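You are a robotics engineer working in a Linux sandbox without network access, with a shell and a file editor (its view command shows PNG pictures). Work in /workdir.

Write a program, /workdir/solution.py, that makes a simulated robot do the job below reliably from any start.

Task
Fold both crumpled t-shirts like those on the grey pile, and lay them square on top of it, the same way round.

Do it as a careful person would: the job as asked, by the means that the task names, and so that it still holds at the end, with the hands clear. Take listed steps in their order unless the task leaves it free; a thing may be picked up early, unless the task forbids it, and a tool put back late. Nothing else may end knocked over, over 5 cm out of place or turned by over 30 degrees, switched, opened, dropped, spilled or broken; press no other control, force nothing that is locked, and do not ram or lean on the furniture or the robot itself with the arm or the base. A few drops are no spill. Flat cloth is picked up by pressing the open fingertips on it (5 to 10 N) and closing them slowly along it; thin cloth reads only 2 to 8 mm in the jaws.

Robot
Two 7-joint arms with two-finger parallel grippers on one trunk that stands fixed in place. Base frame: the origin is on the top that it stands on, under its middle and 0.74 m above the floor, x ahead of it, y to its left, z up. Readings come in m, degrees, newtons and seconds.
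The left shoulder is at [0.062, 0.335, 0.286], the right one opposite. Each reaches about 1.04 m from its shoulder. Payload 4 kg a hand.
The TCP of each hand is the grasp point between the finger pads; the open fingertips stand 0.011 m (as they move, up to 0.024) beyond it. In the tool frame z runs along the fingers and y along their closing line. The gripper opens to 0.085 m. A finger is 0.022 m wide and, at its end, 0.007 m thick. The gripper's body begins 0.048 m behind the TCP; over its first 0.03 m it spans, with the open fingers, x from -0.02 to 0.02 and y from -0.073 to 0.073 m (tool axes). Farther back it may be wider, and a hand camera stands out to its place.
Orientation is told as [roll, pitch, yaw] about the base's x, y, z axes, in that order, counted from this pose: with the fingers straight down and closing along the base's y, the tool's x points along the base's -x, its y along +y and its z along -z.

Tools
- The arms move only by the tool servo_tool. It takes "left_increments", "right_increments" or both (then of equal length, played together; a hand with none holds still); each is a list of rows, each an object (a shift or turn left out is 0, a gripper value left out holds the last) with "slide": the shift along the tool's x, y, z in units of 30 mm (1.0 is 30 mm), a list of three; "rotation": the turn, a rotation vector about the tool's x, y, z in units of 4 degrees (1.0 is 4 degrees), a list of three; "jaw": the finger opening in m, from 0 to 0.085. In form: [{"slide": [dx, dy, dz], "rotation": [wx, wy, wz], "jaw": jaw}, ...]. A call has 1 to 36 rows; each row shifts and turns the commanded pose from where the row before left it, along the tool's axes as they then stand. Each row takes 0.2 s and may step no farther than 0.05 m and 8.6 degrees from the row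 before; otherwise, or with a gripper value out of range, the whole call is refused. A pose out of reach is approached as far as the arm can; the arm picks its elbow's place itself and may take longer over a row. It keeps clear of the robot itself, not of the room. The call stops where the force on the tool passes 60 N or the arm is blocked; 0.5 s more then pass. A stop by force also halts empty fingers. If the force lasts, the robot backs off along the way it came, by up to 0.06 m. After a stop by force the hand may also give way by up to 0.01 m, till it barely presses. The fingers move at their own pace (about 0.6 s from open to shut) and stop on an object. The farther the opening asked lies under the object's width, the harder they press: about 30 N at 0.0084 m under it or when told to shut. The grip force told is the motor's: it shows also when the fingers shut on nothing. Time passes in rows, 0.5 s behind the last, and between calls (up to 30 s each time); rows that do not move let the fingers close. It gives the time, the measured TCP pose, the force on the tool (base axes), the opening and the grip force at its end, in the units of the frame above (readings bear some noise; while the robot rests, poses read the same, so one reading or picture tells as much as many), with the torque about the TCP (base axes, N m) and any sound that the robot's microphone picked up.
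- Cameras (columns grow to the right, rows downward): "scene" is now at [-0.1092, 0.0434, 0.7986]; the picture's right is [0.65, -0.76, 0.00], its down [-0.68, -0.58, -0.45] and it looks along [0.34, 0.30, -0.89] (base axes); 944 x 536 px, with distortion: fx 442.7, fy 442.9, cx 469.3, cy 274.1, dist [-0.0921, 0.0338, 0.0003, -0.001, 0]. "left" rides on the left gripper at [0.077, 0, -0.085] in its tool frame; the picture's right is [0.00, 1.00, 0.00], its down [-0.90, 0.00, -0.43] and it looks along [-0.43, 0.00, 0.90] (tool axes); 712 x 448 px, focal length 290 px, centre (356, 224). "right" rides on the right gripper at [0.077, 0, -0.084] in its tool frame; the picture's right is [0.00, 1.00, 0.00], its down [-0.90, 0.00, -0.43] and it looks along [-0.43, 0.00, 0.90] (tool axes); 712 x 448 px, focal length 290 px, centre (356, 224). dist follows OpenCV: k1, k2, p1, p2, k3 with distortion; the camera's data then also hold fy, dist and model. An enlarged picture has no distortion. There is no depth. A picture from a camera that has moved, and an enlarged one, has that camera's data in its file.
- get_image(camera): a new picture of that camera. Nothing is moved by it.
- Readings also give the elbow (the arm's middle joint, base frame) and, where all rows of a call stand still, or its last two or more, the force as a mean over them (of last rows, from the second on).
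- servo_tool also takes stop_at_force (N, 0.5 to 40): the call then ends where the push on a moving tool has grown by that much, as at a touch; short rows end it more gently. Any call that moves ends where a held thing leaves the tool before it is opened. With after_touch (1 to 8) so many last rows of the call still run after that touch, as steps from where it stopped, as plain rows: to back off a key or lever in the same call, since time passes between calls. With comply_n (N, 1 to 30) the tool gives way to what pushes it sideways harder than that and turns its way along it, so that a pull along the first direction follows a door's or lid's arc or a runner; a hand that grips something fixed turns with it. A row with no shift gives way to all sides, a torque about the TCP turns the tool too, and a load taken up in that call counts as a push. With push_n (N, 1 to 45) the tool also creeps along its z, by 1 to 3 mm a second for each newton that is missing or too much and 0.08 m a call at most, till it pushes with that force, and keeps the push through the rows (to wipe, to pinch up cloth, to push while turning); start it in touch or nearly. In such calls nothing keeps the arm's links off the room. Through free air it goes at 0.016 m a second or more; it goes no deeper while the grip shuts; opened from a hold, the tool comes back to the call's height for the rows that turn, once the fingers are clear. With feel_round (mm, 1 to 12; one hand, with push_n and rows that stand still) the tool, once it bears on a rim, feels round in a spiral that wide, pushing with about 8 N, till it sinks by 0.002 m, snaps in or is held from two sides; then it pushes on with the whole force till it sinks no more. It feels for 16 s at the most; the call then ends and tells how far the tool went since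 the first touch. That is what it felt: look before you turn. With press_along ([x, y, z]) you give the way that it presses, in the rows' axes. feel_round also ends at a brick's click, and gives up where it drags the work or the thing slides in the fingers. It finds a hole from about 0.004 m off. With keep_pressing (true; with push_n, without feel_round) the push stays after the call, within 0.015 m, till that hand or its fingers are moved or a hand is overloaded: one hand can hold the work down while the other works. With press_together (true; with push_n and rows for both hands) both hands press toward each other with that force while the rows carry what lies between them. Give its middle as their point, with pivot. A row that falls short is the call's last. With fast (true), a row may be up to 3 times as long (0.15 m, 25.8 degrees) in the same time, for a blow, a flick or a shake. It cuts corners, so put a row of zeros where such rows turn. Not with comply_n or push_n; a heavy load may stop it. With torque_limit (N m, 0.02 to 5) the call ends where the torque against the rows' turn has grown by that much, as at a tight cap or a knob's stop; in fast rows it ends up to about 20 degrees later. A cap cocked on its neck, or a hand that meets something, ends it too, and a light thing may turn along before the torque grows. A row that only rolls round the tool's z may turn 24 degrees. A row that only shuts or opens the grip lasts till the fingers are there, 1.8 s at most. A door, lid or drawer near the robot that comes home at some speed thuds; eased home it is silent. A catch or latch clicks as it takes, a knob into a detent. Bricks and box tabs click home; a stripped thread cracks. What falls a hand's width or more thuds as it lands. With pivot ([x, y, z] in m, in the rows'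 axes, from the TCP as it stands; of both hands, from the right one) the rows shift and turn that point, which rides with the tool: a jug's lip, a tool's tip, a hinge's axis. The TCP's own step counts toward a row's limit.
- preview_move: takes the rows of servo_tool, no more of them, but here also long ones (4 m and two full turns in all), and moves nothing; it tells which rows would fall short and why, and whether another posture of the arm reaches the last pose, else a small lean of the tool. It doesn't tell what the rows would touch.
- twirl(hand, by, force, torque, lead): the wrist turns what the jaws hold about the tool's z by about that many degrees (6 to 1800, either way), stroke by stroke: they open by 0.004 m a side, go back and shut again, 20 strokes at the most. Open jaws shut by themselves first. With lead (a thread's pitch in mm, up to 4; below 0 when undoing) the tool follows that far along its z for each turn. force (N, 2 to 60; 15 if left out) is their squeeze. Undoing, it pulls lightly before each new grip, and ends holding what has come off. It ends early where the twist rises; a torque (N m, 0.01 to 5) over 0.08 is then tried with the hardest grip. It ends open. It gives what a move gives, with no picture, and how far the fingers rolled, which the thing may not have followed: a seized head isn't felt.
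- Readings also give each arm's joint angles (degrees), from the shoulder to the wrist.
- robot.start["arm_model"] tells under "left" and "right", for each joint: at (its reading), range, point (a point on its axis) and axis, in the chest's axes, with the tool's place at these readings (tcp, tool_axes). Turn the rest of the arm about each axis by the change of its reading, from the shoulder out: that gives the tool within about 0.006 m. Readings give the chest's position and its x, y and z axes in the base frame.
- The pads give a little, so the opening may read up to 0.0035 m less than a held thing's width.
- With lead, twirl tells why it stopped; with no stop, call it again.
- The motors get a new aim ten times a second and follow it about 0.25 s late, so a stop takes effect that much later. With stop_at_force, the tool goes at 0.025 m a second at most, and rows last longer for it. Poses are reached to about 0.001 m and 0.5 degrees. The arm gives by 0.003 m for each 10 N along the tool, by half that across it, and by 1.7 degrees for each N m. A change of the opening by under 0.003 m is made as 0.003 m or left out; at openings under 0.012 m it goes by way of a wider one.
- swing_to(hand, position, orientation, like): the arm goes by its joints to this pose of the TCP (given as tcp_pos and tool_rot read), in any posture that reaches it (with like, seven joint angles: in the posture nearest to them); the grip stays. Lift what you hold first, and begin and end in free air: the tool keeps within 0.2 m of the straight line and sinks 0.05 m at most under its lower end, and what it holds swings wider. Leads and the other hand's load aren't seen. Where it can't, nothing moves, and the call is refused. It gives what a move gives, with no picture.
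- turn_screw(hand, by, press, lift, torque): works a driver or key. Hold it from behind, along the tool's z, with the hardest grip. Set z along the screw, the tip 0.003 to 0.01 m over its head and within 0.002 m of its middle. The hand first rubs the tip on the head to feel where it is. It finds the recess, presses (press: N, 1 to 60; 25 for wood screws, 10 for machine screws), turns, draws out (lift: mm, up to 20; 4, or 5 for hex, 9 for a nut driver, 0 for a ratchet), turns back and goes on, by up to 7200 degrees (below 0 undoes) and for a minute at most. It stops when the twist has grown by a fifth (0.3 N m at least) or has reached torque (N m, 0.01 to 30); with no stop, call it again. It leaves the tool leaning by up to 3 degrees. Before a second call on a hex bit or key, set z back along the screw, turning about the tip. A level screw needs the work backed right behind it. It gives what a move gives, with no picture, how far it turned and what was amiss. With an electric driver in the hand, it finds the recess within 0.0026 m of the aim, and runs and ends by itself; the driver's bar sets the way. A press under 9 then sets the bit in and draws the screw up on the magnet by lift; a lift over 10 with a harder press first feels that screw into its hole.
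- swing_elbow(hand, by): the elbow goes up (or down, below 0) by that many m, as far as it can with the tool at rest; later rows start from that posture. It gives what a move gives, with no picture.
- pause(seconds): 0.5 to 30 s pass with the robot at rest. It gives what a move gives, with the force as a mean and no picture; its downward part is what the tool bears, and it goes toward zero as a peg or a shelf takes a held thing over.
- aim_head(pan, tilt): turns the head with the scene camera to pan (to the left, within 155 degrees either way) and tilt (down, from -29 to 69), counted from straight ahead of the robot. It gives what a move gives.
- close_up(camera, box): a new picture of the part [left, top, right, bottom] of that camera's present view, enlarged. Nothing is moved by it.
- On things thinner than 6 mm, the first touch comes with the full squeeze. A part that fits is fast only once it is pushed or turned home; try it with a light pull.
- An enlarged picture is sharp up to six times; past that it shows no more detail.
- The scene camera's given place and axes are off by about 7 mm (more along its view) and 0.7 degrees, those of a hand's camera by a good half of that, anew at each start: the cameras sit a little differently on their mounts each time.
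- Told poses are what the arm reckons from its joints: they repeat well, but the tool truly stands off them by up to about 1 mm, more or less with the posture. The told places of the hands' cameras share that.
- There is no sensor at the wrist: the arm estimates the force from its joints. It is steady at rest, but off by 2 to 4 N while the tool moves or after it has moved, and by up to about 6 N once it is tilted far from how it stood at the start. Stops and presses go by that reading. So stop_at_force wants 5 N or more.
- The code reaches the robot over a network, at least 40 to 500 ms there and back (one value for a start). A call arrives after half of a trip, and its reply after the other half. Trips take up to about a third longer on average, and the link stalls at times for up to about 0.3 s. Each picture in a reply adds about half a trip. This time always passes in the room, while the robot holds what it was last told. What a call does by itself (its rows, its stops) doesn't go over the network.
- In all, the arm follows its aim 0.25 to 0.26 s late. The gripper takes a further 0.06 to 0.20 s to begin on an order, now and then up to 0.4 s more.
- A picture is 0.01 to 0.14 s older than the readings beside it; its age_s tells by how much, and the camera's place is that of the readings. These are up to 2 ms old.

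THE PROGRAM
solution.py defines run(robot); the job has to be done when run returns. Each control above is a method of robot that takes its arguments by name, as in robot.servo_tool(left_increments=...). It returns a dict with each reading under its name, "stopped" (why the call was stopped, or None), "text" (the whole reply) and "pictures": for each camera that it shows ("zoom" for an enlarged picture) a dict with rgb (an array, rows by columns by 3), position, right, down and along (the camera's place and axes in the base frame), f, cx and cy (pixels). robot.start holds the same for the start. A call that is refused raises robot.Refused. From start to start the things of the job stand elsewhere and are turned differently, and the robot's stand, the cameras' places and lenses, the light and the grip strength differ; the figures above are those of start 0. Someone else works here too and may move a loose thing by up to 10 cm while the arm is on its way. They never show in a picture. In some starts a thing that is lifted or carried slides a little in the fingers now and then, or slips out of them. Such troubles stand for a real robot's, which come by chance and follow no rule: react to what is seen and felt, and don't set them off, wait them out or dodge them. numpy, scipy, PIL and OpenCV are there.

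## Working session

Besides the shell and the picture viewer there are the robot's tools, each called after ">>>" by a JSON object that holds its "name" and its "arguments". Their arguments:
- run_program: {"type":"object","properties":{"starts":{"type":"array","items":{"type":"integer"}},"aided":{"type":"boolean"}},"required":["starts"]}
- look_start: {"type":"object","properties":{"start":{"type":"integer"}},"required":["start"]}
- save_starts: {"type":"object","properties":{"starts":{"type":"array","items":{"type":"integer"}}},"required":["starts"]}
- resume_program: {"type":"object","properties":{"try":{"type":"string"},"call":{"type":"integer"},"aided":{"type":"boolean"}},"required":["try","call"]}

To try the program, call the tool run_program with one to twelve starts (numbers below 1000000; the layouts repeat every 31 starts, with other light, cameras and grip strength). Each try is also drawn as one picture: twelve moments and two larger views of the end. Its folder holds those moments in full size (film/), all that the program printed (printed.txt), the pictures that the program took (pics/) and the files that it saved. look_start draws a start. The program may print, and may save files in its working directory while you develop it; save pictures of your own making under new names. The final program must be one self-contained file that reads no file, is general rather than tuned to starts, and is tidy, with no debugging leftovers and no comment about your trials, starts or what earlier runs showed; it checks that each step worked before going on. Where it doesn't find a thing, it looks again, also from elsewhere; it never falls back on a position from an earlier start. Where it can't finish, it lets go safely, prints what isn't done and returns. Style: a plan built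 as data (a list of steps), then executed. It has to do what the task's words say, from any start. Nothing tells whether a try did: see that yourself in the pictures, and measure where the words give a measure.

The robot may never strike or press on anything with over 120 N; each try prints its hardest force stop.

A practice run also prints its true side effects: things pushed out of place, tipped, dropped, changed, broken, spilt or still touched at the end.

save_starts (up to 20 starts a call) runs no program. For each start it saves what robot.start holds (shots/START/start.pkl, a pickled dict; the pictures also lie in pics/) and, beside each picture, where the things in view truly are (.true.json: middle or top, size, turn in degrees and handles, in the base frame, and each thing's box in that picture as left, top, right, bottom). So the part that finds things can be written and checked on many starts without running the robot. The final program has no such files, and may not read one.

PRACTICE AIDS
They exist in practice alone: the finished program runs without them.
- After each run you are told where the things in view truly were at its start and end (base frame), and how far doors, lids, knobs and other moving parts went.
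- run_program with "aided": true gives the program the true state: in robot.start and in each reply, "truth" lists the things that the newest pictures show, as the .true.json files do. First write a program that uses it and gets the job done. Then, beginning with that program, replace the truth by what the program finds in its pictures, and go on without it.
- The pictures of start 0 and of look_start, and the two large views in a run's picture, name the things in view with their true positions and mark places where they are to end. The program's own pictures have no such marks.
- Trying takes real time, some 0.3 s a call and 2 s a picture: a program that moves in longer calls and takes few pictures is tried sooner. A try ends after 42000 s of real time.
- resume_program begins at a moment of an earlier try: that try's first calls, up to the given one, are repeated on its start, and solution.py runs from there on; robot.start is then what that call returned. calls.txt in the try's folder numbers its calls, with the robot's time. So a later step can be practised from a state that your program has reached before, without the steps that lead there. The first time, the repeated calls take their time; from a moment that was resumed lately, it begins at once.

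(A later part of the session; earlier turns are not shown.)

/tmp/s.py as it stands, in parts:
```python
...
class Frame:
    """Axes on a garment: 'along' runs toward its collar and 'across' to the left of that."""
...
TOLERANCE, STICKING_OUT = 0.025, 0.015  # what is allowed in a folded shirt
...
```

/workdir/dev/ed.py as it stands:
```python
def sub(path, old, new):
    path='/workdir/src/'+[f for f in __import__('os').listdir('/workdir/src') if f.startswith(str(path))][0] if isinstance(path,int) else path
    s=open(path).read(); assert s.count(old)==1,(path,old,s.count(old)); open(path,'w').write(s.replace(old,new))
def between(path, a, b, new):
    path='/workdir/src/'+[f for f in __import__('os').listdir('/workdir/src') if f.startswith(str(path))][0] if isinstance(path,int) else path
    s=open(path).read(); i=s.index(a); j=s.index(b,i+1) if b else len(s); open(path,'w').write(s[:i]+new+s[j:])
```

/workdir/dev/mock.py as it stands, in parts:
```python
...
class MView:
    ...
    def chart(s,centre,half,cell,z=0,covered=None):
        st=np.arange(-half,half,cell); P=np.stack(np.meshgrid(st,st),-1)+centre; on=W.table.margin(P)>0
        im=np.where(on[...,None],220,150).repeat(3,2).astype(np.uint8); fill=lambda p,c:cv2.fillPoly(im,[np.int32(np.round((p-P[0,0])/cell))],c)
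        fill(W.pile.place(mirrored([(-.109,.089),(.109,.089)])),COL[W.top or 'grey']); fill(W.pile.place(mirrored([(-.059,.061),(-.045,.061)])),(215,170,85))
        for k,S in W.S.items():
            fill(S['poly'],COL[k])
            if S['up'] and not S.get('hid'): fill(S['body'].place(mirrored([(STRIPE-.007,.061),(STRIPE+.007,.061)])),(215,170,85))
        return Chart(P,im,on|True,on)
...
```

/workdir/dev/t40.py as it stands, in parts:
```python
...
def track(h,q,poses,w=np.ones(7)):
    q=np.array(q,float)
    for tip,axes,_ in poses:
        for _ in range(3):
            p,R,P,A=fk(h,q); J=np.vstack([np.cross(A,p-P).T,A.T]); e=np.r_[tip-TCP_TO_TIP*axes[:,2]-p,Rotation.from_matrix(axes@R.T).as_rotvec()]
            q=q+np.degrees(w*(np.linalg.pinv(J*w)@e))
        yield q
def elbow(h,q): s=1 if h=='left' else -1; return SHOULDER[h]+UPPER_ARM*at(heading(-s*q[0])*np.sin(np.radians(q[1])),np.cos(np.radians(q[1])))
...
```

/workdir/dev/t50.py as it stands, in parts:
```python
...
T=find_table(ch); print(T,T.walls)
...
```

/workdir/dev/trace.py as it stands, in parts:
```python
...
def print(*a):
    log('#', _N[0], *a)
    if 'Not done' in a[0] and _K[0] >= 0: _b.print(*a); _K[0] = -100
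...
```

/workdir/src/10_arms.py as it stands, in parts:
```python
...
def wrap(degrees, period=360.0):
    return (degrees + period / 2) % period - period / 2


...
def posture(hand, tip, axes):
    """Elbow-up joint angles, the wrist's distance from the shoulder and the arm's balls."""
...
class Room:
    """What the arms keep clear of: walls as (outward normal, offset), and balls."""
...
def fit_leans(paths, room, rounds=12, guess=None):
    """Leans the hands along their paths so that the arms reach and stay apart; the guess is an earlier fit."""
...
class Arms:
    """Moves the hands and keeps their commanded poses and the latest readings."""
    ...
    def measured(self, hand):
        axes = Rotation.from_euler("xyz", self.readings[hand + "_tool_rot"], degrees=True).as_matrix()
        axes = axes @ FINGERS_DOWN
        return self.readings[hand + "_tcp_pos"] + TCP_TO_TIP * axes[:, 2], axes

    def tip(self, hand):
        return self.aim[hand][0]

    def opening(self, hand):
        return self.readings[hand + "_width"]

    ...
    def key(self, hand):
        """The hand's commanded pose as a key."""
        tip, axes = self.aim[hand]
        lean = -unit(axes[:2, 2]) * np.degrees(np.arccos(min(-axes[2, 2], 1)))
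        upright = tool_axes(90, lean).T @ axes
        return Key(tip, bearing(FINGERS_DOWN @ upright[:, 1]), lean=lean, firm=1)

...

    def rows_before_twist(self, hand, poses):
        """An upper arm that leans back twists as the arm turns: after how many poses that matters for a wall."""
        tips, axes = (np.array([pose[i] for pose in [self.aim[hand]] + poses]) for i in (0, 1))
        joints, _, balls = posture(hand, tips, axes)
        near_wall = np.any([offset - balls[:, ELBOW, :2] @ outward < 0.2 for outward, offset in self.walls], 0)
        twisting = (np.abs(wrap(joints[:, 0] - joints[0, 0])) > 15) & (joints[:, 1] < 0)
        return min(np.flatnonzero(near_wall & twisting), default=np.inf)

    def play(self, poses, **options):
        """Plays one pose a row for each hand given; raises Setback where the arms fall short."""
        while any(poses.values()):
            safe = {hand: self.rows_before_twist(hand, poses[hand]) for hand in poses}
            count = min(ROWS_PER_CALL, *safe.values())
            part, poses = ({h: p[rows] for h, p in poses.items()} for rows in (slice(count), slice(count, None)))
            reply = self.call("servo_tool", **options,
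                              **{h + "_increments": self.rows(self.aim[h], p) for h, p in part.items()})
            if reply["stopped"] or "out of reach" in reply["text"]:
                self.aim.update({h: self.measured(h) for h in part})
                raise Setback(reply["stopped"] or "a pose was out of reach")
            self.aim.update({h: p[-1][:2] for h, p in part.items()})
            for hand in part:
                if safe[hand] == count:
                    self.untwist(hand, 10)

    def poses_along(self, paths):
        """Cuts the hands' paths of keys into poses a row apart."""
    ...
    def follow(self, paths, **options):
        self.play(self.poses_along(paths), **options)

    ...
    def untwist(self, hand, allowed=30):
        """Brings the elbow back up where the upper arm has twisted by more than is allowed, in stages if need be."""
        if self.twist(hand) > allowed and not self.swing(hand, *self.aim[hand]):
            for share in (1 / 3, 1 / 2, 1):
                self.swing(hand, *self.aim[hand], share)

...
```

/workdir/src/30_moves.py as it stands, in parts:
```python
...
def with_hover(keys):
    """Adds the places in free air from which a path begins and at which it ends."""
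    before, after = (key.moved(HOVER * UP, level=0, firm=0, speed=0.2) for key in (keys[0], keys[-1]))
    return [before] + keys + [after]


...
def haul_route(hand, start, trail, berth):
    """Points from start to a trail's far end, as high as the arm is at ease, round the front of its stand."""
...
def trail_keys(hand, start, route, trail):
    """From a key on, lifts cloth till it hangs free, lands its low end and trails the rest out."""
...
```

```bash
cd /workdir; cat dev/t50.py dev/v10.py dev/build.sh; sed -n 36,50p runs/048_start449/calls.txt | cut -c1-220
```

```text
s=open('/workdir/dev/mock.py').read(); exec(s[:s.index('COL=dict')])
d='/workdir/runs/048_start449/pics/'
ch=[load_view(d+f'{i:03d}_scene.png').chart((0,0),1.5,.005) for i in(2,4,6,8,10)]
T=find_table(ch); print(T,T.walls)
shape=filled(mirrored([(-.1145,.0945),(.1145,.0945)])); home=Frame(np.array([.328,.875]),181.)
reserved=[Frame(np.array([.33,-.15]),105).place(FLAT_SHIRT),BETWEEN_HANDS + grid((-0.2, -0.25), (0.2, 0.26), 0.05)]+[Frame(s,181).place(shape) for s in np.linspace(home.origin,(.33,.43),8)]
site=Site(T,[(np.array([.308,.588])+filled(.11*heading(np.arange(0,360,20))),.07),(home.place(shape),.05)],reserved)
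class S: middle=np.array([.27,0.])
job=Job.__new__(Job); fits=job.haul_fits(S,np.array([.25,-.2]),site,trails_aside(site,S.middle))
pickle.dump((T,fits),open('/tmp/f449.pkl','wb')) if 0 else None
for f in fits[:2]:
    (h,K),=f.paths.items(); print(why(f,site.room)); print([k.tip.round(2).tolist() for k in K[-6:]])
    A=Arms.__new__(Arms); A.aim={h:(K[1].tip,K[1].axes)}; q=posture(h,*A.aim[h])[0]
    for part in (K[2:-4],K[-4:-1]):
        P=A.poses_along({h:part})[h]
        for i,(p,q) in enumerate(zip(P,track(h,q,P))):
            if i%4==3: J,_,B=posture(h,p[0],p[1]); print(i+1,p[0],np.round(q).astype(int),'elbow',elbow(h,q),'planned',B[ELBOW],'j2 %.0f'%J[1])
        A.aim[h]=P[-1][:2]; print('--')
def variant(robot):
    A=Arms(robot); A.walls=[(np.array([-1.,0]),.305)]; h='left'; p=lambda:_b.print(A.measured(h)[0],A.readings[h+'_joint angles'],A.readings[h+'_elbow'],A.opening(h))
    p(); A.untwist(h); p(); k=A.key(h)
    for y,z in((.7,.3),(.45,.06)): A.follow({h:[replace(k,tip=np.array([k.tip[0],y,z]))]}); p()
#!/bin/bash
# build.sh [variant]
cd /workdir; cat src/*.py dev/trace.py ${1:+dev/keytab.py dev/$1.py} > solution.py; python3 -m py_compile solution.py; rm -rf __pycache__; date
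36 162.2 s swing_to
37 162.4 s preview_move
38 162.7 s get_image
39 164.3 s servo_tool
40 168.2 s servo_tool
41 176.8 s servo_tool
42 179.7 s servo_tool
43 184.8 s servo_tool
44 186.0 s servo_tool
45 194.1 s servo_tool
46 198.8 s servo_tool
47 201.3 s servo_tool
48 202.7 s servo_tool
49 204.3 s servo_tool
50 207.4 s swing_to
```

```bash
cd /workdir; export OMP_NUM_THREADS=1; timeout 100 python3 dev/t50.py 2>&1 | cut -c1-170 | head -40; for d in runs/046_* runs/045_* runs/043_*; do echo $d $(tail -1 $d/calls.txt | cut -c1-60); done; ls -l --time-style=full-iso bak | tail -12; sed -n '/def hauls/,/^def /p' src/40_places.py; grep -n -B3 -A25 "def flaw_on" src/25_shirt.py
```

```text
Table(normals=array([[ 1.   ,  0.001],
       [-0.001,  1.   ],
       [-1.   , -0.001],
       [ 0.001, -1.   ]]), offsets=array([0.525, 1.1  , 0.275, 0.5  ])) [(array([-0.001,  1.   ]), np.float64(1.130000000000001)), (array([-1.   , -0.001]), np.float64(0.
16.5/0.72 l wristax@9.5=0.7 roll[-66 -67 -67 -67 -64 -62 -57 -50 -42 -34 -25 -17 -13 -10 -10  -1 -19 -21] lean[1, 1, 7, 33, 26, 24, 21, 21, 20, 20, 20, 24, 28, 31, 31, 17
[[0.0, 0.82, 0.6], [-0.1, 0.93, 0.54], [-0.1, 0.93, 0.52], [-0.1, 0.45, 0.06], [-0.1, 0.35, 0.01], [-0.1, 0.35, 0.17]]
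4 [ 0.25  -0.2    0.166] [ 71  36   0  78   2  61 -67] elbow [0.139 0.096 0.627] planned [0.139 0.095 0.627] j2 36
8 [ 0.25  -0.2    0.335] [ 73  24   0  68   4  74 -67] elbow [0.111 0.166 0.671] planned [0.111 0.166 0.67 ] j2 24
12 [ 0.25  -0.2    0.504] [ 75  17   1  52   7  85 -68] elbow [0.091 0.211 0.689] planned [0.092 0.21  0.688] j2 17
16 [ 0.269 -0.113  0.596] [ 72  12   3  41   8 100 -65] elbow [0.086 0.248 0.698] planned [0.088 0.248 0.698] j2 12
20 [0.308 0.061 0.6  ] [ 64  -2   8  53  10 106 -62] elbow [0.054 0.342 0.707] planned [0.054 0.339 0.707] j2 -2
24 [0.348 0.23  0.6  ] [ 56  -7  18  56  16 112 -59] elbow [0.03  0.374 0.704] planned [0.021 0.354 0.704] j2 -6
28 [0.36  0.383 0.6  ] [ 47  -9  32  56  20 113 -53] elbow [0.014 0.378 0.702] planned [0.015 0.329 0.705] j2 -6
32 [0.3   0.526 0.6  ] [ 39 -13  46  55  24 115 -50] elbow [-0.011  0.388  0.697] planned [0.027 0.307 0.705] j2 -5
36 [0.184 0.629 0.6  ] [ 31 -20  49  55  35 117 -50] elbow [-0.062  0.405  0.682] planned [0.047 0.297 0.706] j2 -5
40 [0.081 0.738 0.6  ] [ 33 -24  64  50  45 113 -44] elbow [-0.085  0.425  0.67 ] planned [0.06  0.351 0.706] j2 3
44 [-0.023  0.848  0.584] [ 41 -31  78  42  56 107 -36] elbow [-0.104  0.474  0.646] planned [0.037 0.434 0.693] j2 15
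--
4 [-0.1    0.834  0.428] [ 22 -41  75  71  54  93 -50] elbow [-0.199  0.433  0.602] planned [0.026 0.418 0.696] j2 13
8 [-0.1    0.706  0.305] [  4 -47  70  98  47  88 -63] elbow [-0.246  0.354  0.575] planned [0.036 0.375 0.704] j2 7
12 [-0.1    0.578  0.183] [ -7 -55  74 119  46  83 -71] elbow [-0.281  0.288  0.529] planned [0.017 0.383 0.701] j2 9
16 [-0.1   0.45  0.06] [-16 -67  90 134  56  78 -76] elbow [-0.312  0.226  0.453] planned [-0.08   0.437  0.668] j2 25
--
17.5/0.71 l wristax@9.5=0.7 roll[-66 -67 -67 -67 -64 -62 -57 -50 -43 -35 -26 -19 -15 -12 -11  11 -13 -14] lean[1, 1, 7, 33, 26, 24, 21, 21, 20, 20, 20, 24, 28, 31, 30, 25
[[0.05, 0.82, 0.6], [-0.04, 0.93, 0.55], [-0.04, 0.93, 0.52], [-0.04, 0.45, 0.06], [-0.04, 0.35, 0.01], [-0.04, 0.35, 0.17]]
4 [ 0.25  -0.2    0.166] [ 71  36   0  78   2  61 -67] elbow [0.139 0.096 0.627] planned [0.139 0.095 0.627] j2 36
8 [ 0.25  -0.2    0.335] [ 73  24   0  68   4  74 -67] elbow [0.111 0.167 0.671] planned [0.111 0.166 0.67 ] j2 24
12 [ 0.25  -0.2    0.504] [ 75  17   1  52   7  85 -68] elbow [0.091 0.211 0.689] planned [0.092 0.211 0.688] j2 17
16 [ 0.269 -0.114  0.596] [ 72  12   3  41   8 100 -65] elbow [0.086 0.247 0.698] planned [0.089 0.247 0.698] j2 12
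20 [0.306 0.057 0.6  ] [ 65  -2   8  53  10 105 -62] elbow [0.055 0.341 0.707] planned [0.054 0.338 0.707] j2 -1
24 [0.345 0.222 0.6  ] [ 56  -7  18  56  16 112 -59] elbow [0.031 0.374 0.704] planned [0.021 0.354 0.705] j2 -6
28 [0.363 0.37  0.6  ] [ 47  -9  32  56  19 113 -54] elbow [0.016 0.378 0.702] planned [0.015 0.331 0.705] j2 -6
32 [0.311 0.511 0.6  ] [ 40 -12  45  55  23 115 -50] elbow [-0.008  0.387  0.698] planned [0.026 0.309 0.705] j2 -5
36 [0.206 0.618 0.6  ] [ 33 -19  50  55  32 116 -50] elbow [-0.054  0.404  0.684] planned [0.045 0.298 0.706] j2 -5
40 [0.117 0.732 0.6  ] [ 36 -23  65  51  41 112 -44] elbow [-0.072  0.425  0.674] planned [0.062 0.349 0.707] j2 3
44 [0.027 0.845 0.587] [ 45 -30  81  42  52 107 -37] elbow [-0.086  0.478  0.652] planned [0.047 0.431 0.694] j2 14
--
4 [-0.04   0.834  0.428] [ 24 -40  76  72  48  91 -50] elbow [-0.185  0.441  0.61 ] planned [0.035 0.413 0.698] j2 12
8 [-0.04   0.706  0.305] [  7 -46  70  99  40  86 -61] elbow [-0.241  0.369  0.578] planned [0.04  0.373 0.704] j2 6
12 [-0.04   0.578  0.183] [ -3 -56  74 120  39  79 -67] elbow [-0.286  0.309  0.524] planned [0.019 0.388 0.701] j2 10
runs/046_start121 694 2286.4 s close_up
runs/046_start134 523 1605.6 s close_up
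runs/046_start142 346 1045.6 s close_up
runs/046_start151 375 1171.7 s close_up
runs/046_start192 471 1536.2 s close_up
runs/046_start224 510 1484.2 s close_up
runs/045_start18 29 88.1 s servo_tool
runs/045_start27 56 173.1 s servo_tool
runs/045_start30 29 88.8 s servo_tool
runs/043_start123 69 166.4 s swing_elbow
total 220
-rw-r--r-- 1 agent agent 94847 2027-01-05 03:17:37.429824552 +0000 solution_047.py
-rw-r--r-- 1 agent agent 94965 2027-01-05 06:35:56.210105569 +0000 solution_048.py
drwxr-xr-x 2 agent agent  4096 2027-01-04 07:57:45.259960672 +0000 src_038
drwxr-xr-x 2 agent agent  4096 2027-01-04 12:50:59.494316884 +0000 src_040
drwxr-xr-x 2 agent agent  4096 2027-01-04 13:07:21.993663032 +0000 src_041
drwxr-xr-x 2 agent agent  4096 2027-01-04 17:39:03.873127604 +0000 src_044
drwxr-xr-x 2 agent agent  4096 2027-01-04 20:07:38.615489891 +0000 src_046
drwxr-xr-x 2 agent agent  4096 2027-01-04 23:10:53.890175374 +0000 src_047
drwxr-xr-x 2 agent agent  4096 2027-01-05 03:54:56.768808437 +0000 src_048
    def hauls(self, hand, grip, trails):
        """Routes to the trails as (cost, route, trail): cloth should hang over the table and brush nothing."""
        for (cost, trail), berth in itertools.product(trails[:200], (0.21, 0.31)):
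            route = haul_route(hand, grip, trail, berth)
            below = route[1:, :2]
            cost += (shortfall(self.table.margin(below).min(), 0.06, -0.1) + shortfall(norm(below).min(), 0.2, 0.08)
                     + shortfall(-norm(np.vstack([below, trail.origin]) - SHOULDER[hand][:2]).max(), -0.6, -0.9)
                     + shortfall(-norm(grip - SHOULDER[hand][:2]), -0.65, -0.95)
                     + shortfall(self.table.margin([below[-1], trail.origin]).min(), 0.15, 0.085)
                     + shortfall(route[:, 2].max(), HAUL_HEIGHT, 0.45) + shortfall(route[-1, 2], 0.52, 0.36))
            if self.things and (self.things.query(below)[0] < 0.08)[route[1:, 2] < HAUL_HEIGHT - 0.02].any():
                cost += 30
            yield cost, route, trail


def balls_round(footprint, height):
153-        local = frame.local(self.outline)
154-        return frame, local.min(0), local.max(0)
155-
156:    def flaw_on(self, pile, shape, tints_below):
157-        """What is amiss with a folded shirt on a pile of that shape and those tints, if anything."""
158-        stripe, local, half = self.stripe(), pile.local(self.outline), shape.max(0)
159-        low, high = local.min(0), local.max(0)
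160-        if stripe is None or pile.local(stripe.origin)[0] > 0 or abs(pile.local(stripe.origin)[1]) > TOLERANCE:
161-            return "does not show its front in the middle"
162-        below = ndimage.binary_opening(np.any([self.chart.cloth(tint) for tint in tints_below], 0), iterations=3)
163-        below = pile.local(self.chart.places[below & (self.table.margin(self.chart.places) > 0)])
164-        beyond = np.maximum(below - high, low - below).max(1)
165-        if (np.abs([high - half, low + half, high - low - 2 * half]).max() > TOLERANCE
166-                or ((TOLERANCE < beyond) & (beyond < TOLERANCE + 0.01)).sum() * self.chart.cell ** 2 > 0.0003):
167-            return "does not match the pile's edges"
168-        sides = np.array([self.half_widths(pile, side, np.arange(-0.09, 0.075, 0.01)) for side in (-1, 1)])
169-        if (sides.max(1) - np.median(sides, 1)).max() > STICKING_OUT:
170-            return "sticks out at a side"
171-        filling = cv2.contourArea(np.float32(local)) / np.prod(high - low)
172-        if filling < 0.77 or abs(wrap(stripe.collar - pile.collar, 180)) > 10:
173-            return "does not lie square"
174-        return None
175-
176-    def hem(self, held):
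177-        """The frame on the edge across from the two points held, with its half width, if it is as wide as a hem."""
178-        frame = self.frame_from(held)
179-        for turn in (0, -7, 7, -14, 14):
180-            along, across = Frame(frame.origin, frame.collar + turn).local(self.outline).T
181-            widths = [np.ptp(across[along > along.max() - depth]) for depth in (0.035, 0.055, 0.075)]
```

```bash
cd /workdir; export OMP_NUM_THREADS=1; cp bak/src_048/*.py src/; cat src/*.py | md5sum; python3 - <<'E'
exec(open('dev/ed.py').read())
sub(10,'''    def rows_before_twist(self, hand, poses):
        """An upper arm that leans back twists as the arm turns: after how many poses that matters for a wall."""
''','''    def rows_before_twist(self, hand, poses, most_turn):
        """An upper arm that leans back twists as the arm turns: after how many poses that has to be undone."""
''')
sub(10,'''        twisting = (np.abs(wrap(joints[:, 0] - joints[0, 0])) > 15) & (joints[:, 1] < 0)
        return min(np.flatnonzero(near_wall & twisting), default=np.inf)
''','''        turned_far = np.abs(wrap(joints[:, 0] - joints[0, 0])) > np.where(near_wall, 15, most_turn)
        return min(np.flatnonzero(turned_far & (joints[:, 1] < 0)), default=np.inf)
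''')
sub(10,'''        while any(poses.values()):
            safe = {hand: self.rows_before_twist(hand, poses[hand]) for hand in poses}
''','''        most_turn = 65 if len(poses) == 1 else np.inf  # cloth held by both hands is disturbed only near a wall
        while any(poses.values()):
            safe = {hand: self.rows_before_twist(hand, poses[hand], most_turn) for hand in poses}
''')
sub(25,'''((TOLERANCE < beyond) & (beyond < TOLERANCE + 0.01)).sum() * self.chart.cell ** 2 > 0.0003)''','''((STICKING_OUT < beyond) & (beyond < TOLERANCE + 0.01)).sum() * self.chart.cell ** 2 > 0.0002)''')
E
grep -n "STICKING_OUT *[=,]" src/*.py | head -3
cat > dev/v10.py <<'E'
def variant(robot):
    A=Arms(robot); A.walls=[(np.array([0,1.]),1.13),(np.array([-1.,0]),.305)]; h='left'
    p=lambda t:_b.print(t,A.measured(h)[0],A.readings[h+'_joint angles'],A.readings[h+'_elbow'],A.opening(h))
    c=A.call
    def call(n,**k):
        try: r=c(n,**k)
        except Setback as e: _b.print(n,e); raise
        p(n); return r
    A.call=call
    start=A.key(h); trail=Frame(np.array([-.1,.35]),90); route=haul_route(h,start.tip[:2],trail,.31)
    K=fit_leans({h:with_hover([start]+trail_keys(h,start,route,trail))[1:]},Room(A.walls)).paths[h][1:]
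    p('start'); A.follow({h:K[:-4]}); A.untwist(h); A.follow({h:K[-4:-2]}); A.follow({h:K[-2:-1]})
E
dev/build.sh v10
cat > dev/t51.py <<'E'
s=open('/workdir/dev/t50.py').read(); exec(s[:s.index('for f in fits[:2]')])
for f in fits[:2]:
    (h,K),=f.paths.items(); A=Arms.__new__(Arms); A.walls=T.walls; A.aim={h:(K[1].tip,K[1].axes)}; q=posture(h,*A.aim[h])[0]
    for part in (K[2:-4],K[-4:-1]):
        P=A.poses_along({h:part})[h]
        while P:
            safe=A.rows_before_twist(h,P,65); n=min(36,safe); Q=list(track(h,q,P[:n])); q=Q[-1]; A.aim[h]=P[:n][-1][:2]; P=P[n:]
            print(n,A.aim[h][0],np.round(q).astype(int),'min elbow x %.3f'%min(elbow(h,x)[0] for x in Q))
            if safe==n and abs(q[2])>10: q=posture(h,*A.aim[h])[0]; print('reset')
        if abs(q[2])>30: q=posture(h,*A.aim[h])[0]; print('reset at halt')
        print('--')
E
timeout 100 python3 dev/t51.py 2>&1 | tail -24 | cut -c1-150
```

```text
c4cdc03d94cd09fb9cf4af366fae8b00  -
src/25_shirt.py:54:TOLERANCE, STICKING_OUT = 0.025, 0.015  # what is allowed in a folded shirt
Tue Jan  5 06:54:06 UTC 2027
Table(normals=array([[ 1.   ,  0.001],
       [-0.001,  1.   ],
       [-1.   , -0.001],
       [ 0.001, -1.   ]]), offsets=array([0.525, 1.1  , 0.275, 0.5  ])) [(array([-0.001,  1.   ]), np.float64(1.130000000000001)), (array([-1.   , -0.
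28 [0.36  0.383 0.6  ] [ 47  -9  32  56  20 113 -53] min elbow x 0.014
reset
8 [0.184 0.629 0.6  ] [-22  -8  35  55   8 110 -29] min elbow x 0.003
reset
36 [-0.1    0.93   0.538] [-99  24  21  38 -18  88  -5] min elbow x 0.034
--
36 [-0.1    0.35   0.012] [-134   38   35  139  -22   31   23] min elbow x -0.121
reset at halt
--
28 [0.363 0.37  0.6  ] [ 47  -9  32  56  19 113 -54] min elbow x 0.016
reset
8 [0.206 0.618 0.6  ] [-19  -7  34  55   7 110 -30] min elbow x 0.004
reset
36 [-0.04   0.93   0.549] [-94  23  21  38 -19  90  -7] min elbow x 0.049
--
36 [-0.04   0.35   0.012] [-130   45   36  140  -26   37   29] min elbow x -0.130
reset at halt
--
```

>>> {"name": "resume_program", "arguments": {"try": "048_start449", "call": 40}}

```text
start 449: the program ran to its end; ended at 201 s after 7 calls; force stops 0; side effects: red tee is still touched; picture: runs/050_start449/film.png
truly, at the start (base frame, m): red t-shirt middle [0.271, -0.025, 0.026], its own corners (two of the hem, then the upper outer ends) [[0.252, -0.025, 0.001], [0.303, -0.068, 0.001], [0.335, -0.095, 0.005], [0.184, 0.023, 0.001]], the middle of its top edge [0.309, -0.134, 0.001], 24% lying open; teal t-shirt middle [0.308, 0.588, 0.026], its own corners (two of the hem, then the upper outer ends) [[0.323, 0.576, 0.001], [0.307, 0.641, 0.001], [0.297, 0.682, 0.005], [0.35, 0.498, 0.001]], the middle of its top edge [0.341, 0.698, 0.001], 24% lying open; folded grey t-shirt middle [0.328, 0.875, 0.031], turned 91.0 degrees; folded grey t-shirt middle [0.329, 0.884, 0.01], turned 89.0 degrees
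truly, at the end (base frame, m): red t-shirt middle [-0.118, 0.557, 0.018], its own corners (two of the hem, then the upper outer ends) [[-0.103, 0.56, 0.002], [-0.166, 0.726, 0.002], [-0.138, 0.76, 0.011], [-0.091, 0.334, 0.003]], the middle of its top edge [-0.036, 0.561, 0.002], 37% lying open; teal t-shirt middle [0.308, 0.588, 0.026], its own corners (two of the hem, then the upper outer ends) [[0.323, 0.576, 0.001], [0.307, 0.641, 0.001], [0.297, 0.682, 0.005], [0.35, 0.498, 0.001]], the middle of its top edge [0.341, 0.698, 0.001], 24% lying open
start [0.166 0.029 0.024] [71.7, 30.1, 0.1, 128.7, 3.1, 22.3, 41.9] [0.1309, 0.131, 0.6499] 0.0039
servo_tool [0.361 0.382 0.6  ] [53.4, -9.0, 34.3, 56.2, 24.2, 114.5, 54.6] [0.028, 0.3841, 0.702] 0.0035
swing_to [0.36  0.382 0.6  ] [6.4, -6.6, 2.0, 56.2, 14.1, 111.1, 63.0] [0.0132, 0.341, 0.7039] 0.0035
servo_tool [0.185 0.628 0.6  ] [-14.5, -8.1, 38.8, 55.0, 10.2, 110.3, 79.8] [0.004, 0.3228, 0.703] 0.0035
swing_to [0.184 0.629 0.6  ] [-65.2, -5.2, 2.3, 54.6, -0.1, 109.0, 88.2] [0.0389, 0.298, 0.705] 0.0035
servo_tool [-0.099  0.93   0.539] [-96.9, 24.1, 25.4, 38.2, -20.5, 88.4, 106.1] [0.0332, 0.5021, 0.6689] 0.0031
servo_tool [-0.099  0.449  0.061] [-116.2, 25.9, 32.4, 134.4, -15.8, 40.6, 128.2] [-0.0281, 0.4949, 0.6629] 0.0031
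servo_tool [-0.1    0.351  0.012] [-131.7, 37.4, 34.2, 140.9, -21.3, 27.9, 130.3] [-0.116, 0.519, 0.618] 0.0027
```

```bash
cd /workdir; cat src/*.py > solution.py; python3 -m py_compile solution.py && echo ok; rm -rf __pycache__; awk 'length>120' solution.py; python3 -m pyflakes solution.py 2>&1 | head; diff solution.py bak/solution_048.py; cp solution.py bak/solution_051.py; mkdir -p bak/src_051; cp src/*.py bak/src_051/; md5sum solution.py
```

```text
ok
python3.13: No module named pyflakes
341,342c341,342
<     def rows_before_twist(self, hand, poses, most_turn):
<         """An upper arm that leans back twists as the arm turns: after how many poses that has to be undone."""
---
>     def rows_before_twist(self, hand, poses):
>         """An upper arm that leans back twists as the arm turns: after how many poses that matters for a wall."""
346,347c346,347
<         turned_far = np.abs(wrap(joints[:, 0] - joints[0, 0])) > np.where(near_wall, 15, most_turn)
<         return min(np.flatnonzero(turned_far & (joints[:, 1] < 0)), default=np.inf)
---
>         twisting = (np.abs(wrap(joints[:, 0] - joints[0, 0])) > 15) & (joints[:, 1] < 0)
>         return min(np.flatnonzero(near_wall & twisting), default=np.inf)
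351d350
<         most_turn = 65 if len(poses) == 1 else np.inf  # cloth held by both hands is disturbed only near a wall
353c352
<             safe = {hand: self.rows_before_twist(hand, poses[hand], most_turn) for hand in poses}
---
>             safe = {hand: self.rows_before_twist(hand, poses[hand]) for hand in poses}
824c823
<                 or ((STICKING_OUT < beyond) & (beyond < TOLERANCE + 0.01)).sum() * self.chart.cell ** 2 > 0.0002):
---
>                 or ((TOLERANCE < beyond) & (beyond < TOLERANCE + 0.01)).sum() * self.chart.cell ** 2 > 0.0003):
6433e17660b0831471f1bb6b4e72dd23  solution.py
```

```bash
cd /workdir; md5sum solution.py bak/solution_051.py; ls runs | tail -5
```

```text
6433e17660b0831471f1bb6b4e72dd23  solution.py
6433e17660b0831471f1bb6b4e72dd23  bak/solution_051.py
048_start457
048_start458
048_start464
049_start449
050_start449
```

>>> {"name": "run_program", "arguments": {"starts": [480,472,479,465,473,471,478,466,492,484]}}

```text
start 480: the program ran to its end; ended at 1010 s after 353 calls; force stops 0; side effects: none; picture: runs/051_start480/film.png
truly, at the start (base frame, m): red t-shirt middle [0.271, -0.025, 0.026], its own corners (two of the hem, then the upper outer ends) [[0.252, -0.025, 0.001], [0.303, -0.068, 0.001], [0.335, -0.095, 0.005], [0.184, 0.023, 0.001]], the middle of its top edge [0.309, -0.134, 0.001], 24% lying open; teal t-shirt middle [0.308, 0.588, 0.026], its own corners (two of the hem, then the upper outer ends) [[0.323, 0.576, 0.001], [0.307, 0.641, 0.001], [0.297, 0.682, 0.005], [0.35, 0.498, 0.001]], the middle of its top edge [0.341, 0.698, 0.001], 24% lying open; folded grey t-shirt middle [0.328, 0.875, 0.031], turned 91.0 degrees; folded grey t-shirt middle [0.329, 0.884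, 0.01], turned 89.0 degrees
truly, at the end (base frame, m): red t-shirt middle [0.334, 0.883, 0.082], its own corners (two of the hem, then the upper outer ends) [[0.282, 0.862, 0.078], [0.272, 0.919, 0.083], [0.289, 0.884, 0.083], [0.316, 0.855, 0.088]], the middle of its top edge [0.232, 0.873, 0.043], 27% lying open; teal t-shirt middle [0.338, 0.885, 0.055], its own corners (two of the hem, then the upper outer ends) [[0.272, 0.846, 0.05], [0.278, 0.924, 0.059], [0.29, 0.902, 0.056], [0.304, 0.874, 0.051]], the middle of its top edge [0.239, 0.883, 0.056], 26% lying open

start 472: the program ran to its end; ended at 4066 s after 1560 calls; force stops 0; side effects: tee pile was pushed out of place; picture: runs/051_start472/film.png
truly, at the start (base frame, m): red t-shirt middle [0.172, -0.002, 0.026], its own corners (two of the hem, then the upper outer ends) [[0.153, 0.001, 0.001], [0.198, -0.048, 0.001], [0.227, -0.079, 0.005], [0.092, 0.057, 0.001]], the middle of its top edge [0.196, -0.114, 0.001], 24% lying open; teal t-shirt middle [0.091, 0.634, 0.026], its own corners (two of the hem, then the upper outer ends) [[0.109, 0.627, 0.001], [0.075, 0.685, 0.001], [0.053, 0.721, 0.005], [0.157, 0.56, 0.001]], the middle of its top edge [0.091, 0.749, 0.001], 24% lying open
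truly, at the end (base frame, m): red t-shirt middle [0.207, -0.028, 0.009], its own corners (two of the hem, then the upper outer ends) [[0.181, -0.261, 0.002], [0.219, -0.246, 0.002], [0.208, 0.094, 0.007], [0.222, 0.057, 0.001]], the middle of its top edge [0.208, 0.166, 0.002], 49% lying open; teal t-shirt middle [0.282, 0.551, 0.057], its own corners (two of the hem, then the upper outer ends) [[0.245, 0.522, 0.048], [0.236, 0.616, 0.046], [0.21, 0.514, 0.047], [0.254, 0.546, 0.05]], the middle of its top edge [0.161, 0.511, 0.043], 27% lying open; folded grey t-shirt middle [0.263, 0.549, 0.031], turned 93.0 degrees
 shirt': the pile is nowhere to be seen
Setback in 'have the pile within reach for the second shirt': the pile is nowhere to be seen
Setback in 'have the pile within reach for the second shirt': the pile is nowhere to be seen
Setback in 'have the pile within reach for the second shirt': the pile is nowhere to be seen
Setback in 'have the pile within reach for the second shirt': the pile is nowhere to be seen
Setback in 'have the pile within reach for the second shirt': the pile is nowhere to be seen
Setback in 'have the pile within reach for the second shirt': the pile is nowhere to be seen
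Setback in 'have the pile within reach for the second shirt': the pile is nowhere to be seen
Setback in 'have the pile within reach for the second shirt': the pile is nowhere to be seen
Setback in 'have the pile within reach for the second shirt': the pile is nowhere to be seen
Setback in 'have the pile within reach for the second shirt': the pile is nowhere to be seen
Setback in 'have the pile within reach for the second shirt': the pile is nowhere to be seen
Setback in 'have the pile within reach for the second shirt': the pile is nowhere to be seen
Setback in 'have the pile within reach for the second shirt': the pile is nowhere to be seen
Not done: have the pile within reach for the second shirt
Not done: lay the second shirt on the pile
Not done: check the second shirt on the pile
Setback in 'put the pile back in its place': the pile is nowhere to be seen
Setback in 'put the pile back in its place': the pile is nowhere to be seen
Setback in 'put the pile back in its place': the pile is nowhere to be seen
Setback in 'put the pile back in its place': the pile is nowhere to be seen
Setback in 'put the pile back in its place': the pile is nowhere to be seen
Setback in 'put the pile back in its place': the pile is nowhere to be seen
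Setback in 'put the pile back in its place': the pile is nowhere to be seen
Setback in 'put the pile back in its place': the pile is nowhere to be seen
Setback in 'put the pile back in its place': the pile is nowhere to be seen
Setback in 'put the pile back in its place': the pile is nowhere to be seen
Setback in 'put the pile back in its place': the pile is nowhere to be seen
Setback in 'put the pile back in its place': the pile is nowhere to be seen
Setback in 'put the pile back in its place': the pile is nowhere to be seen
Setback in 'put the pile back in its place': the pile is nowhere to be seen
Not done: put the pile back in its place

start 479: the program ran to its end; ended at 1249 s after 414 calls; force stops 0; side effects: none; picture: runs/051_start479/film.png
truly, at the start (base frame, m): red t-shirt middle [0.295, 0.099, 0.026], its own corners (two of the hem, then the upper outer ends) [[0.28, 0.11, 0.001], [0.298, 0.046, 0.001], [0.31, 0.006, 0.005], [0.25, 0.187, 0.001]], the middle of its top edge [0.266, -0.012, 0.001], 24% lying open; teal t-shirt middle [0.378, 0.694, 0.026], its own corners (two of the hem, then the upper outer ends) [[0.39, 0.68, 0.001], [0.387, 0.747, 0.001], [0.385, 0.789, 0.005], [0.401, 0.598, 0.001]], the middle of its top edge [0.432, 0.796, 0.001], 24% lying open
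truly, at the end (base frame, m): red t-shirt middle [0.332, 0.977, 0.08], its own corners (two of the hem, then the upper outer ends) [[0.275, 0.935, 0.072], [0.267, 1.005, 0.064], [0.258, 0.963, 0.062], [0.306, 0.939, 0.09]], the middle of its top edge [0.225, 0.972, 0.043], 28% lying open; teal t-shirt middle [0.346, 0.975, 0.056], its own corners (two of the hem, then the upper outer ends) [[0.305, 0.942, 0.055], [0.298, 1.023, 0.047], [0.292, 0.958, 0.062], [0.289, 0.951, 0.048]], the middle of its top edge [0.237, 0.963, 0.043], 26% lying open

start 465: the program ran to its end; ended at 1548 s after 495 calls; force stops 0; side effects: none; picture: runs/051_start465/film.png
truly, at the start (base frame, m): red t-shirt middle [0.301, -0.028, 0.026], its own corners (two of the hem, then the upper outer ends) [[0.284, -0.02, 0.001], [0.316, -0.079, 0.001], [0.336, -0.116, 0.005], [0.238, 0.049, 0.001]], the middle of its top edge [0.297, -0.143, 0.001], 24% lying open; teal t-shirt middle [0.303, 0.621, 0.026], its own corners (two of the hem, then the upper outer ends) [[0.314, 0.605, 0.001], [0.316, 0.672, 0.001], [0.317, 0.715, 0.005], [0.319, 0.523, 0.001]], the middle of its top edge [0.364, 0.718, 0.001], 24% lying open
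truly, at the end (base frame, m): red t-shirt middle [0.291, 0.934, 0.079], its own corners (two of the hem, then the upper outer ends) [[0.219, 0.905, 0.063], [0.226, 0.989, 0.07], [0.24, 0.952, 0.087], [0.252, 0.95, 0.082]], the middle of its top edge [0.177, 0.93, 0.044], 27% lying open; teal t-shirt middle [0.295, 0.933, 0.054], its own corners (two of the hem, then the upper outer ends) [[0.225, 0.868, 0.044], [0.225, 0.989, 0.046], [0.214, 0.944, 0.051], [0.263, 0.943, 0.052]], the middle of its top edge [0.183, 0.917, 0.043], 29% lying open

start 473: the program ran to its end; ended at 1539 s after 485 calls; force stops 0; side effects: none; picture: runs/051_start473/film.png
truly, at the start (base frame, m): red t-shirt middle [0.304, -0.029, 0.026], its own corners (two of the hem, then the upper outer ends) [[0.285, -0.029, 0.001], [0.336, -0.072, 0.001], [0.368, -0.099, 0.005], [0.218, 0.019, 0.001]], the middle of its top edge [0.341, -0.138, 0.001], 24% lying open; teal t-shirt middle [0.317, 0.561, 0.026], its own corners (two of the hem, then the upper outer ends) [[0.332, 0.55, 0.001], [0.312, 0.614, 0.001], [0.298, 0.654, 0.005], [0.365, 0.475, 0.001]], the middle of its top edge [0.341, 0.673, 0.001], 23% lying open
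truly, at the end (base frame, m): red t-shirt middle [0.301, 0.884, 0.08], its own corners (two of the hem, then the upper outer ends) [[0.232, 0.873, 0.073], [0.238, 0.938, 0.061], [0.221, 0.885, 0.071], [0.237, 0.905, 0.059]], the middle of its top edge [0.188, 0.872, 0.051], 29% lying open; teal t-shirt middle [0.311, 0.875, 0.056], its own corners (two of the hem, then the upper outer ends) [[0.253, 0.845, 0.061], [0.26, 0.906, 0.055], [0.255, 0.885, 0.045], [0.27, 0.846, 0.051]], the middle of its top edge [0.201, 0.863, 0.054], 25% lying open
Setback in 'make room for the first shirt': the arms find no way to make the move
Setback in 'make room for the first shirt': the arms find no way to make the move

start 471: the program ran to its end; ended at 1981 s after 598 calls; force stops 0; side effects: none; picture: runs/051_start471/film.png
truly, at the start (base frame, m): red t-shirt middle [0.176, -0.066, 0.026], its own corners (two of the hem, then the upper outer ends) [[0.157, -0.065, 0.001], [0.205, -0.111, 0.001], [0.236, -0.14, 0.005], [0.092, -0.013, 0.001]], the middle of its top edge [0.207, -0.177, 0.001], 24% lying open; teal t-shirt middle [0.208, 0.45, 0.026], its own corners (two of the hem, then the upper outer ends) [[0.218, 0.434, 0.001], [0.226, 0.5, 0.001], [0.23, 0.542, 0.005], [0.217, 0.351, 0.001]], the middle of its top edge [0.277, 0.542, 0.001], 24% lying open
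truly, at the end (base frame, m): red t-shirt middle [0.204, 0.775, 0.079], its own corners (two of the hem, then the upper outer ends) [[0.139, 0.728, 0.062], [0.143, 0.816, 0.065], [0.124, 0.749, 0.064], [0.164, 0.793, 0.066]], the middle of its top edge [0.091, 0.753, 0.047], 29% lying open; teal t-shirt middle [0.221, 0.776, 0.055], its own corners (two of the hem, then the upper outer ends) [[0.159, 0.724, 0.043], [0.183, 0.821, 0.052], [0.165, 0.783, 0.05], [0.196, 0.799, 0.051]], the middle of its top edge [0.108, 0.768, 0.062], 27% lying open

start 478: the program ran to its end; ended at 3365 s after 1156 calls; force stops 0; side effects: none; picture: runs/051_start478/film.png
truly, at the start (base frame, m): red t-shirt middle [0.258, -0.068, 0.026], its own corners (two of the hem, then the upper outer ends) [[0.24, -0.063, 0.001], [0.28, -0.116, 0.001], [0.306, -0.15, 0.005], [0.184, -0.002, 0.001]], the middle of its top edge [0.272, -0.182, 0.001], 24% lying open; teal t-shirt middle [0.181, 0.589, 0.026], its own corners (two of the hem, then the upper outer ends) [[0.194, 0.575, 0.001], [0.192, 0.642, 0.001], [0.19, 0.684, 0.005], [0.204, 0.493, 0.001]], the middle of its top edge [0.237, 0.69, 0.001], 24% lying open
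truly, at the end (base frame, m): red t-shirt middle [0.247, 0.886, 0.077], its own corners (two of the hem, then the upper outer ends) [[0.187, 0.788, 0.058], [0.168, 0.927, 0.056], [0.192, 0.901, 0.079], [0.189, 0.858, 0.07]], the middle of its top edge [0.137, 0.885, 0.048], 27% lying open; teal t-shirt middle [0.256, 0.896, 0.053], its own corners (two of the hem, then the upper outer ends) [[0.187, 0.85, 0.057], [0.191, 0.98, 0.044], [0.193, 0.889, 0.054], [0.203, 0.852, 0.055]], the middle of its top edge [0.151, 0.904, 0.049], 28% lying open
Setback in 'spread the second shirt': the arms find no way to make the move
Setback in 'check the second shirt on the pile': the second shirt does not match the pile's edges
Setback in 'have the second shirt on the table': stopped in row 15 (left hand): the held thing left the tool; the commanded pose is now the measured one
Setback in 'spread the second shirt': the second shirt does not come to lie flat
Setback in 'check the second shirt on the pile': the second shirt does not match the pile's edges
Setback in 'have the second shirt on the table': the fingers did not catch the cloth
Not done well: the second shirt does not match the pile's edges

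start 466: the program ran to its end; ended at 942 s after 328 calls; force stops 0; side effects: none; picture: runs/051_start466/film.png
truly, at the start (base frame, m): red t-shirt middle [0.108, -0.145, 0.026], its own corners (two of the hem, then the upper outer ends) [[0.107, -0.126, 0.001], [0.068, -0.181, 0.001], [0.043, -0.215, 0.005], [0.149, -0.055, 0.001]], the middle of its top edge [0.003, -0.191, 0.001], 24% lying open; teal t-shirt middle [0.5, 0.221, 0.026], its own corners (two of the hem, then the upper outer ends) [[0.507, 0.203, 0.001], [0.527, 0.267, 0.001], [0.539, 0.307, 0.005], [0.489, 0.122, 0.001]], the middle of its top edge [0.585, 0.298, 0.001], 24% lying open
truly, at the end (base frame, m): red t-shirt middle [0.718, 0.459, 0.079], its own corners (two of the hem, then the upper outer ends) [[0.656, 0.484, 0.066], [0.691, 0.522, 0.076], [0.666, 0.505, 0.067], [0.654, 0.483, 0.059]], the middle of its top edge [0.643, 0.541, 0.051], 28% lying open; teal t-shirt middle [0.723, 0.447, 0.055], its own corners (two of the hem, then the upper outer ends) [[0.657, 0.469, 0.055], [0.71, 0.524, 0.052], [0.683, 0.489, 0.049], [0.686, 0.461, 0.056]], the middle of its top edge [0.643, 0.517, 0.046], 27% lying open; folded grey t-shirt middle [0.713, 0.454, 0.031], turned 46.0 degrees; folded grey t-shirt middle [0.718, 0.458, 0.01], turned 44.0 degrees

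start 492: the program ran to its end; ended at 1168 s after 346 calls; force stops 0; side effects: none; picture: runs/051_start492/film.png
truly, at the start (base frame, m): red t-shirt middle [0.296, -0.74, 0.026], its own corners (two of the hem, then the upper outer ends) [[0.281, -0.728, 0.001], [0.297, -0.793, 0.001], [0.307, -0.834, 0.005], [0.253, -0.65, 0.001]], the middle of its top edge [0.263, -0.85, 0.001], 24% lying open; teal t-shirt middle [0.348, -0.121, 0.026], its own corners (two of the hem, then the upper outer ends) [[0.363, -0.132, 0.001], [0.348, -0.067, 0.001], [0.338, -0.026, 0.005], [0.388, -0.211, 0.001]], the middle of its top edge [0.383, -0.011, 0.001], 24% lying open; folded grey t-shirt middle [0.329, 0.175, 0.031], turned 91.0 degrees; folded grey t-shirt middle [0.33, 0.183, 0.01], turned 89.0 degrees
truly, at the end (base frame, m): red t-shirt middle [0.334, 0.179, 0.079], its own corners (two of the hem, then the upper outer ends) [[0.269, 0.147, 0.069], [0.274, 0.205, 0.067], [0.263, 0.21, 0.05], [0.274, 0.198, 0.087]], the middle of its top edge [0.231, 0.168, 0.044], 28% lying open; teal t-shirt middle [0.344, 0.189, 0.054], its own corners (two of the hem, then the upper outer ends) [[0.277, 0.15, 0.049], [0.255, 0.267, 0.041], [0.3, 0.185, 0.05], [0.296, 0.206, 0.058]], the middle of its top edge [0.237, 0.191, 0.043], 28% lying open; folded grey t-shirt middle [0.334, 0.175, 0.031], turned 91.0 degrees; folded grey t-shirt middle [0.335, 0.184, 0.01], turned 88.0 degrees
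Setback in 'spread the second shirt': the arms find no way to make the move
Setback in 'spread the second shirt': the arms find no way to make the move

start 484: the program ran to its end; ended at 1122 s after 381 calls; force stops 0; side effects: none; picture: runs/051_start484/film.png
truly, at the start (base frame, m): red t-shirt middle [0.249, -0.259, 0.026], its own corners (two of the hem, then the upper outer ends) [[0.235, -0.247, 0.001], [0.248, -0.313, 0.001], [0.257, -0.354, 0.005], [0.211, -0.168, 0.001]], the middle of its top edge [0.213, -0.368, 0.001], 24% lying open; teal t-shirt middle [0.406, 0.416, 0.026], its own corners (two of the hem, then the upper outer ends) [[0.421, 0.403, 0.001], [0.408, 0.469, 0.001], [0.399, 0.51, 0.005], [0.444, 0.324, 0.001]], the middle of its top edge [0.444, 0.524, 0.001], 24% lying open
truly, at the end (base frame, m): red t-shirt middle [0.33, 0.683, 0.078], its own corners (two of the hem, then the upper outer ends) [[0.258, 0.637, 0.068], [0.267, 0.71, 0.079], [0.269, 0.65, 0.076], [0.28, 0.671, 0.073]], the middle of its top edge [0.219, 0.668, 0.043], 28% lying open; teal t-shirt middle [0.337, 0.68, 0.053], its own corners (two of the hem, then the upper outer ends) [[0.245, 0.627, 0.05], [0.26, 0.742, 0.051], [0.282, 0.687, 0.055], [0.29, 0.704, 0.046]], the middle of its top edge [0.226, 0.676, 0.045], 28% lying open
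```

```bash
cd /workdir; export OMP_NUM_THREADS=1; md5sum solution.py; timeout 40 python3 dev/ev.py '051*' 2>&1 | cut -c1-200 | tail -30; ls -l dev/a.png
```

```text
6433e17660b0831471f1bb6b4e72dd23  solution.py
     pile moved   4   2 turned -2
 466 t size 187x224 edges fold,collar  -2  -3 sides  -3   1 out   3   4 print   1 turn 3 peep 0 0
 466 r size 189x220 edges fold,collar  -3  -4 sides   5  -5 out   7   5 print  -6 turn -4 peep 0 0
     pile moved   1   2 turned -1
 471 t size 198x232 edges fold,collar  -2   4 sides   0   9 out   8   8 print   7 turn 4 peep 0 0
 471 r size 190x219 edges fold,collar  -2  -7 sides  -8   9 out   2   4 print  19 turn 6 peep 0 0
     pile moved  21   6 turned -3
 472 t size 180x232 edges fold,collar   2   1 sides  -1  -7 out   2   2 print   8 turn 6 peep 0 0
 472 r size 169x215 edges fold,collar   1 -15 sides -13  -7 out   2   2 print   6 turn 4 peep 8 64
     pile moved 137 -376 turned 4
 473 t size 183x219 edges fold,collar   1  -8 sides  -6  -1 out   3   8 print   7 turn 3 peep 0 0
 473 r size 200x219 edges fold,collar  -5  -3 sides  10   1 out   9   4 print  11 turn -2 peep 0 0
     pile moved  19   8 turned -1
 478 t size 198x210 edges fold,collar  -8 -11 sides  15  -6 out  12   5 print   0 turn -0 peep 0 0
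 478 r size 183x210 edges fold,collar  -5 -13 sides  -8   1 out   3   6 print   6 turn 6 peep 340 596
 478 r size 176x209 edges fold,collar -12  -4 sides  -9   0 out   2   8 print   8 turn 9 peep 560 724
 478 r size 185x204 edges fold,collar -14  -6 sides  -7  11 out   8  22 print   3 turn 6 peep 312 560
     pile moved  57 -221 turned -4
 479 t size 182x222 edges fold,collar   0  -4 sides  -4  -2 out   4   5 print   4 turn 3 peep 0 0
 479 r size 190x221 edges fold,collar  -8   2 sides   9  -7 out   5   6 print  -7 turn 0 peep 0 0
     pile moved   3  -4 turned -1
 480 t size 184x219 edges fold,collar  -1  -9 sides   2  -7 out   3   3 print  -2 turn 0 peep 0 0
 480 r size 178x218 edges fold,collar   4 -14 sides  -3  -8 out   3   3 print   4 turn 0 peep 0 0
     pile moved  -7   5 turned -1
 484 t size 194x231 edges fold,collar   2   0 sides   5   0 out   7   6 print   6 turn 0 peep 0 0
 484 r size 186x222 edges fold,collar  -2  -4 sides   4  -7 out   8   5 print   0 turn 3 peep 0 0
     pile moved  -3  -1 turned -0
 492 t size 200x220 edges fold,collar  -2  -6 sides  22 -10 out  10   2 print -12 turn -3 peep 0 0
 492 r size 189x218 edges fold,collar  -3  -2 sides   0   1 out   3   7 print  -2 turn 3 peep 0 160
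     pile moved  -1   0 turned -1
-rw-r--r-- 1 agent agent 1487557 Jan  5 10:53 dev/a.png
```

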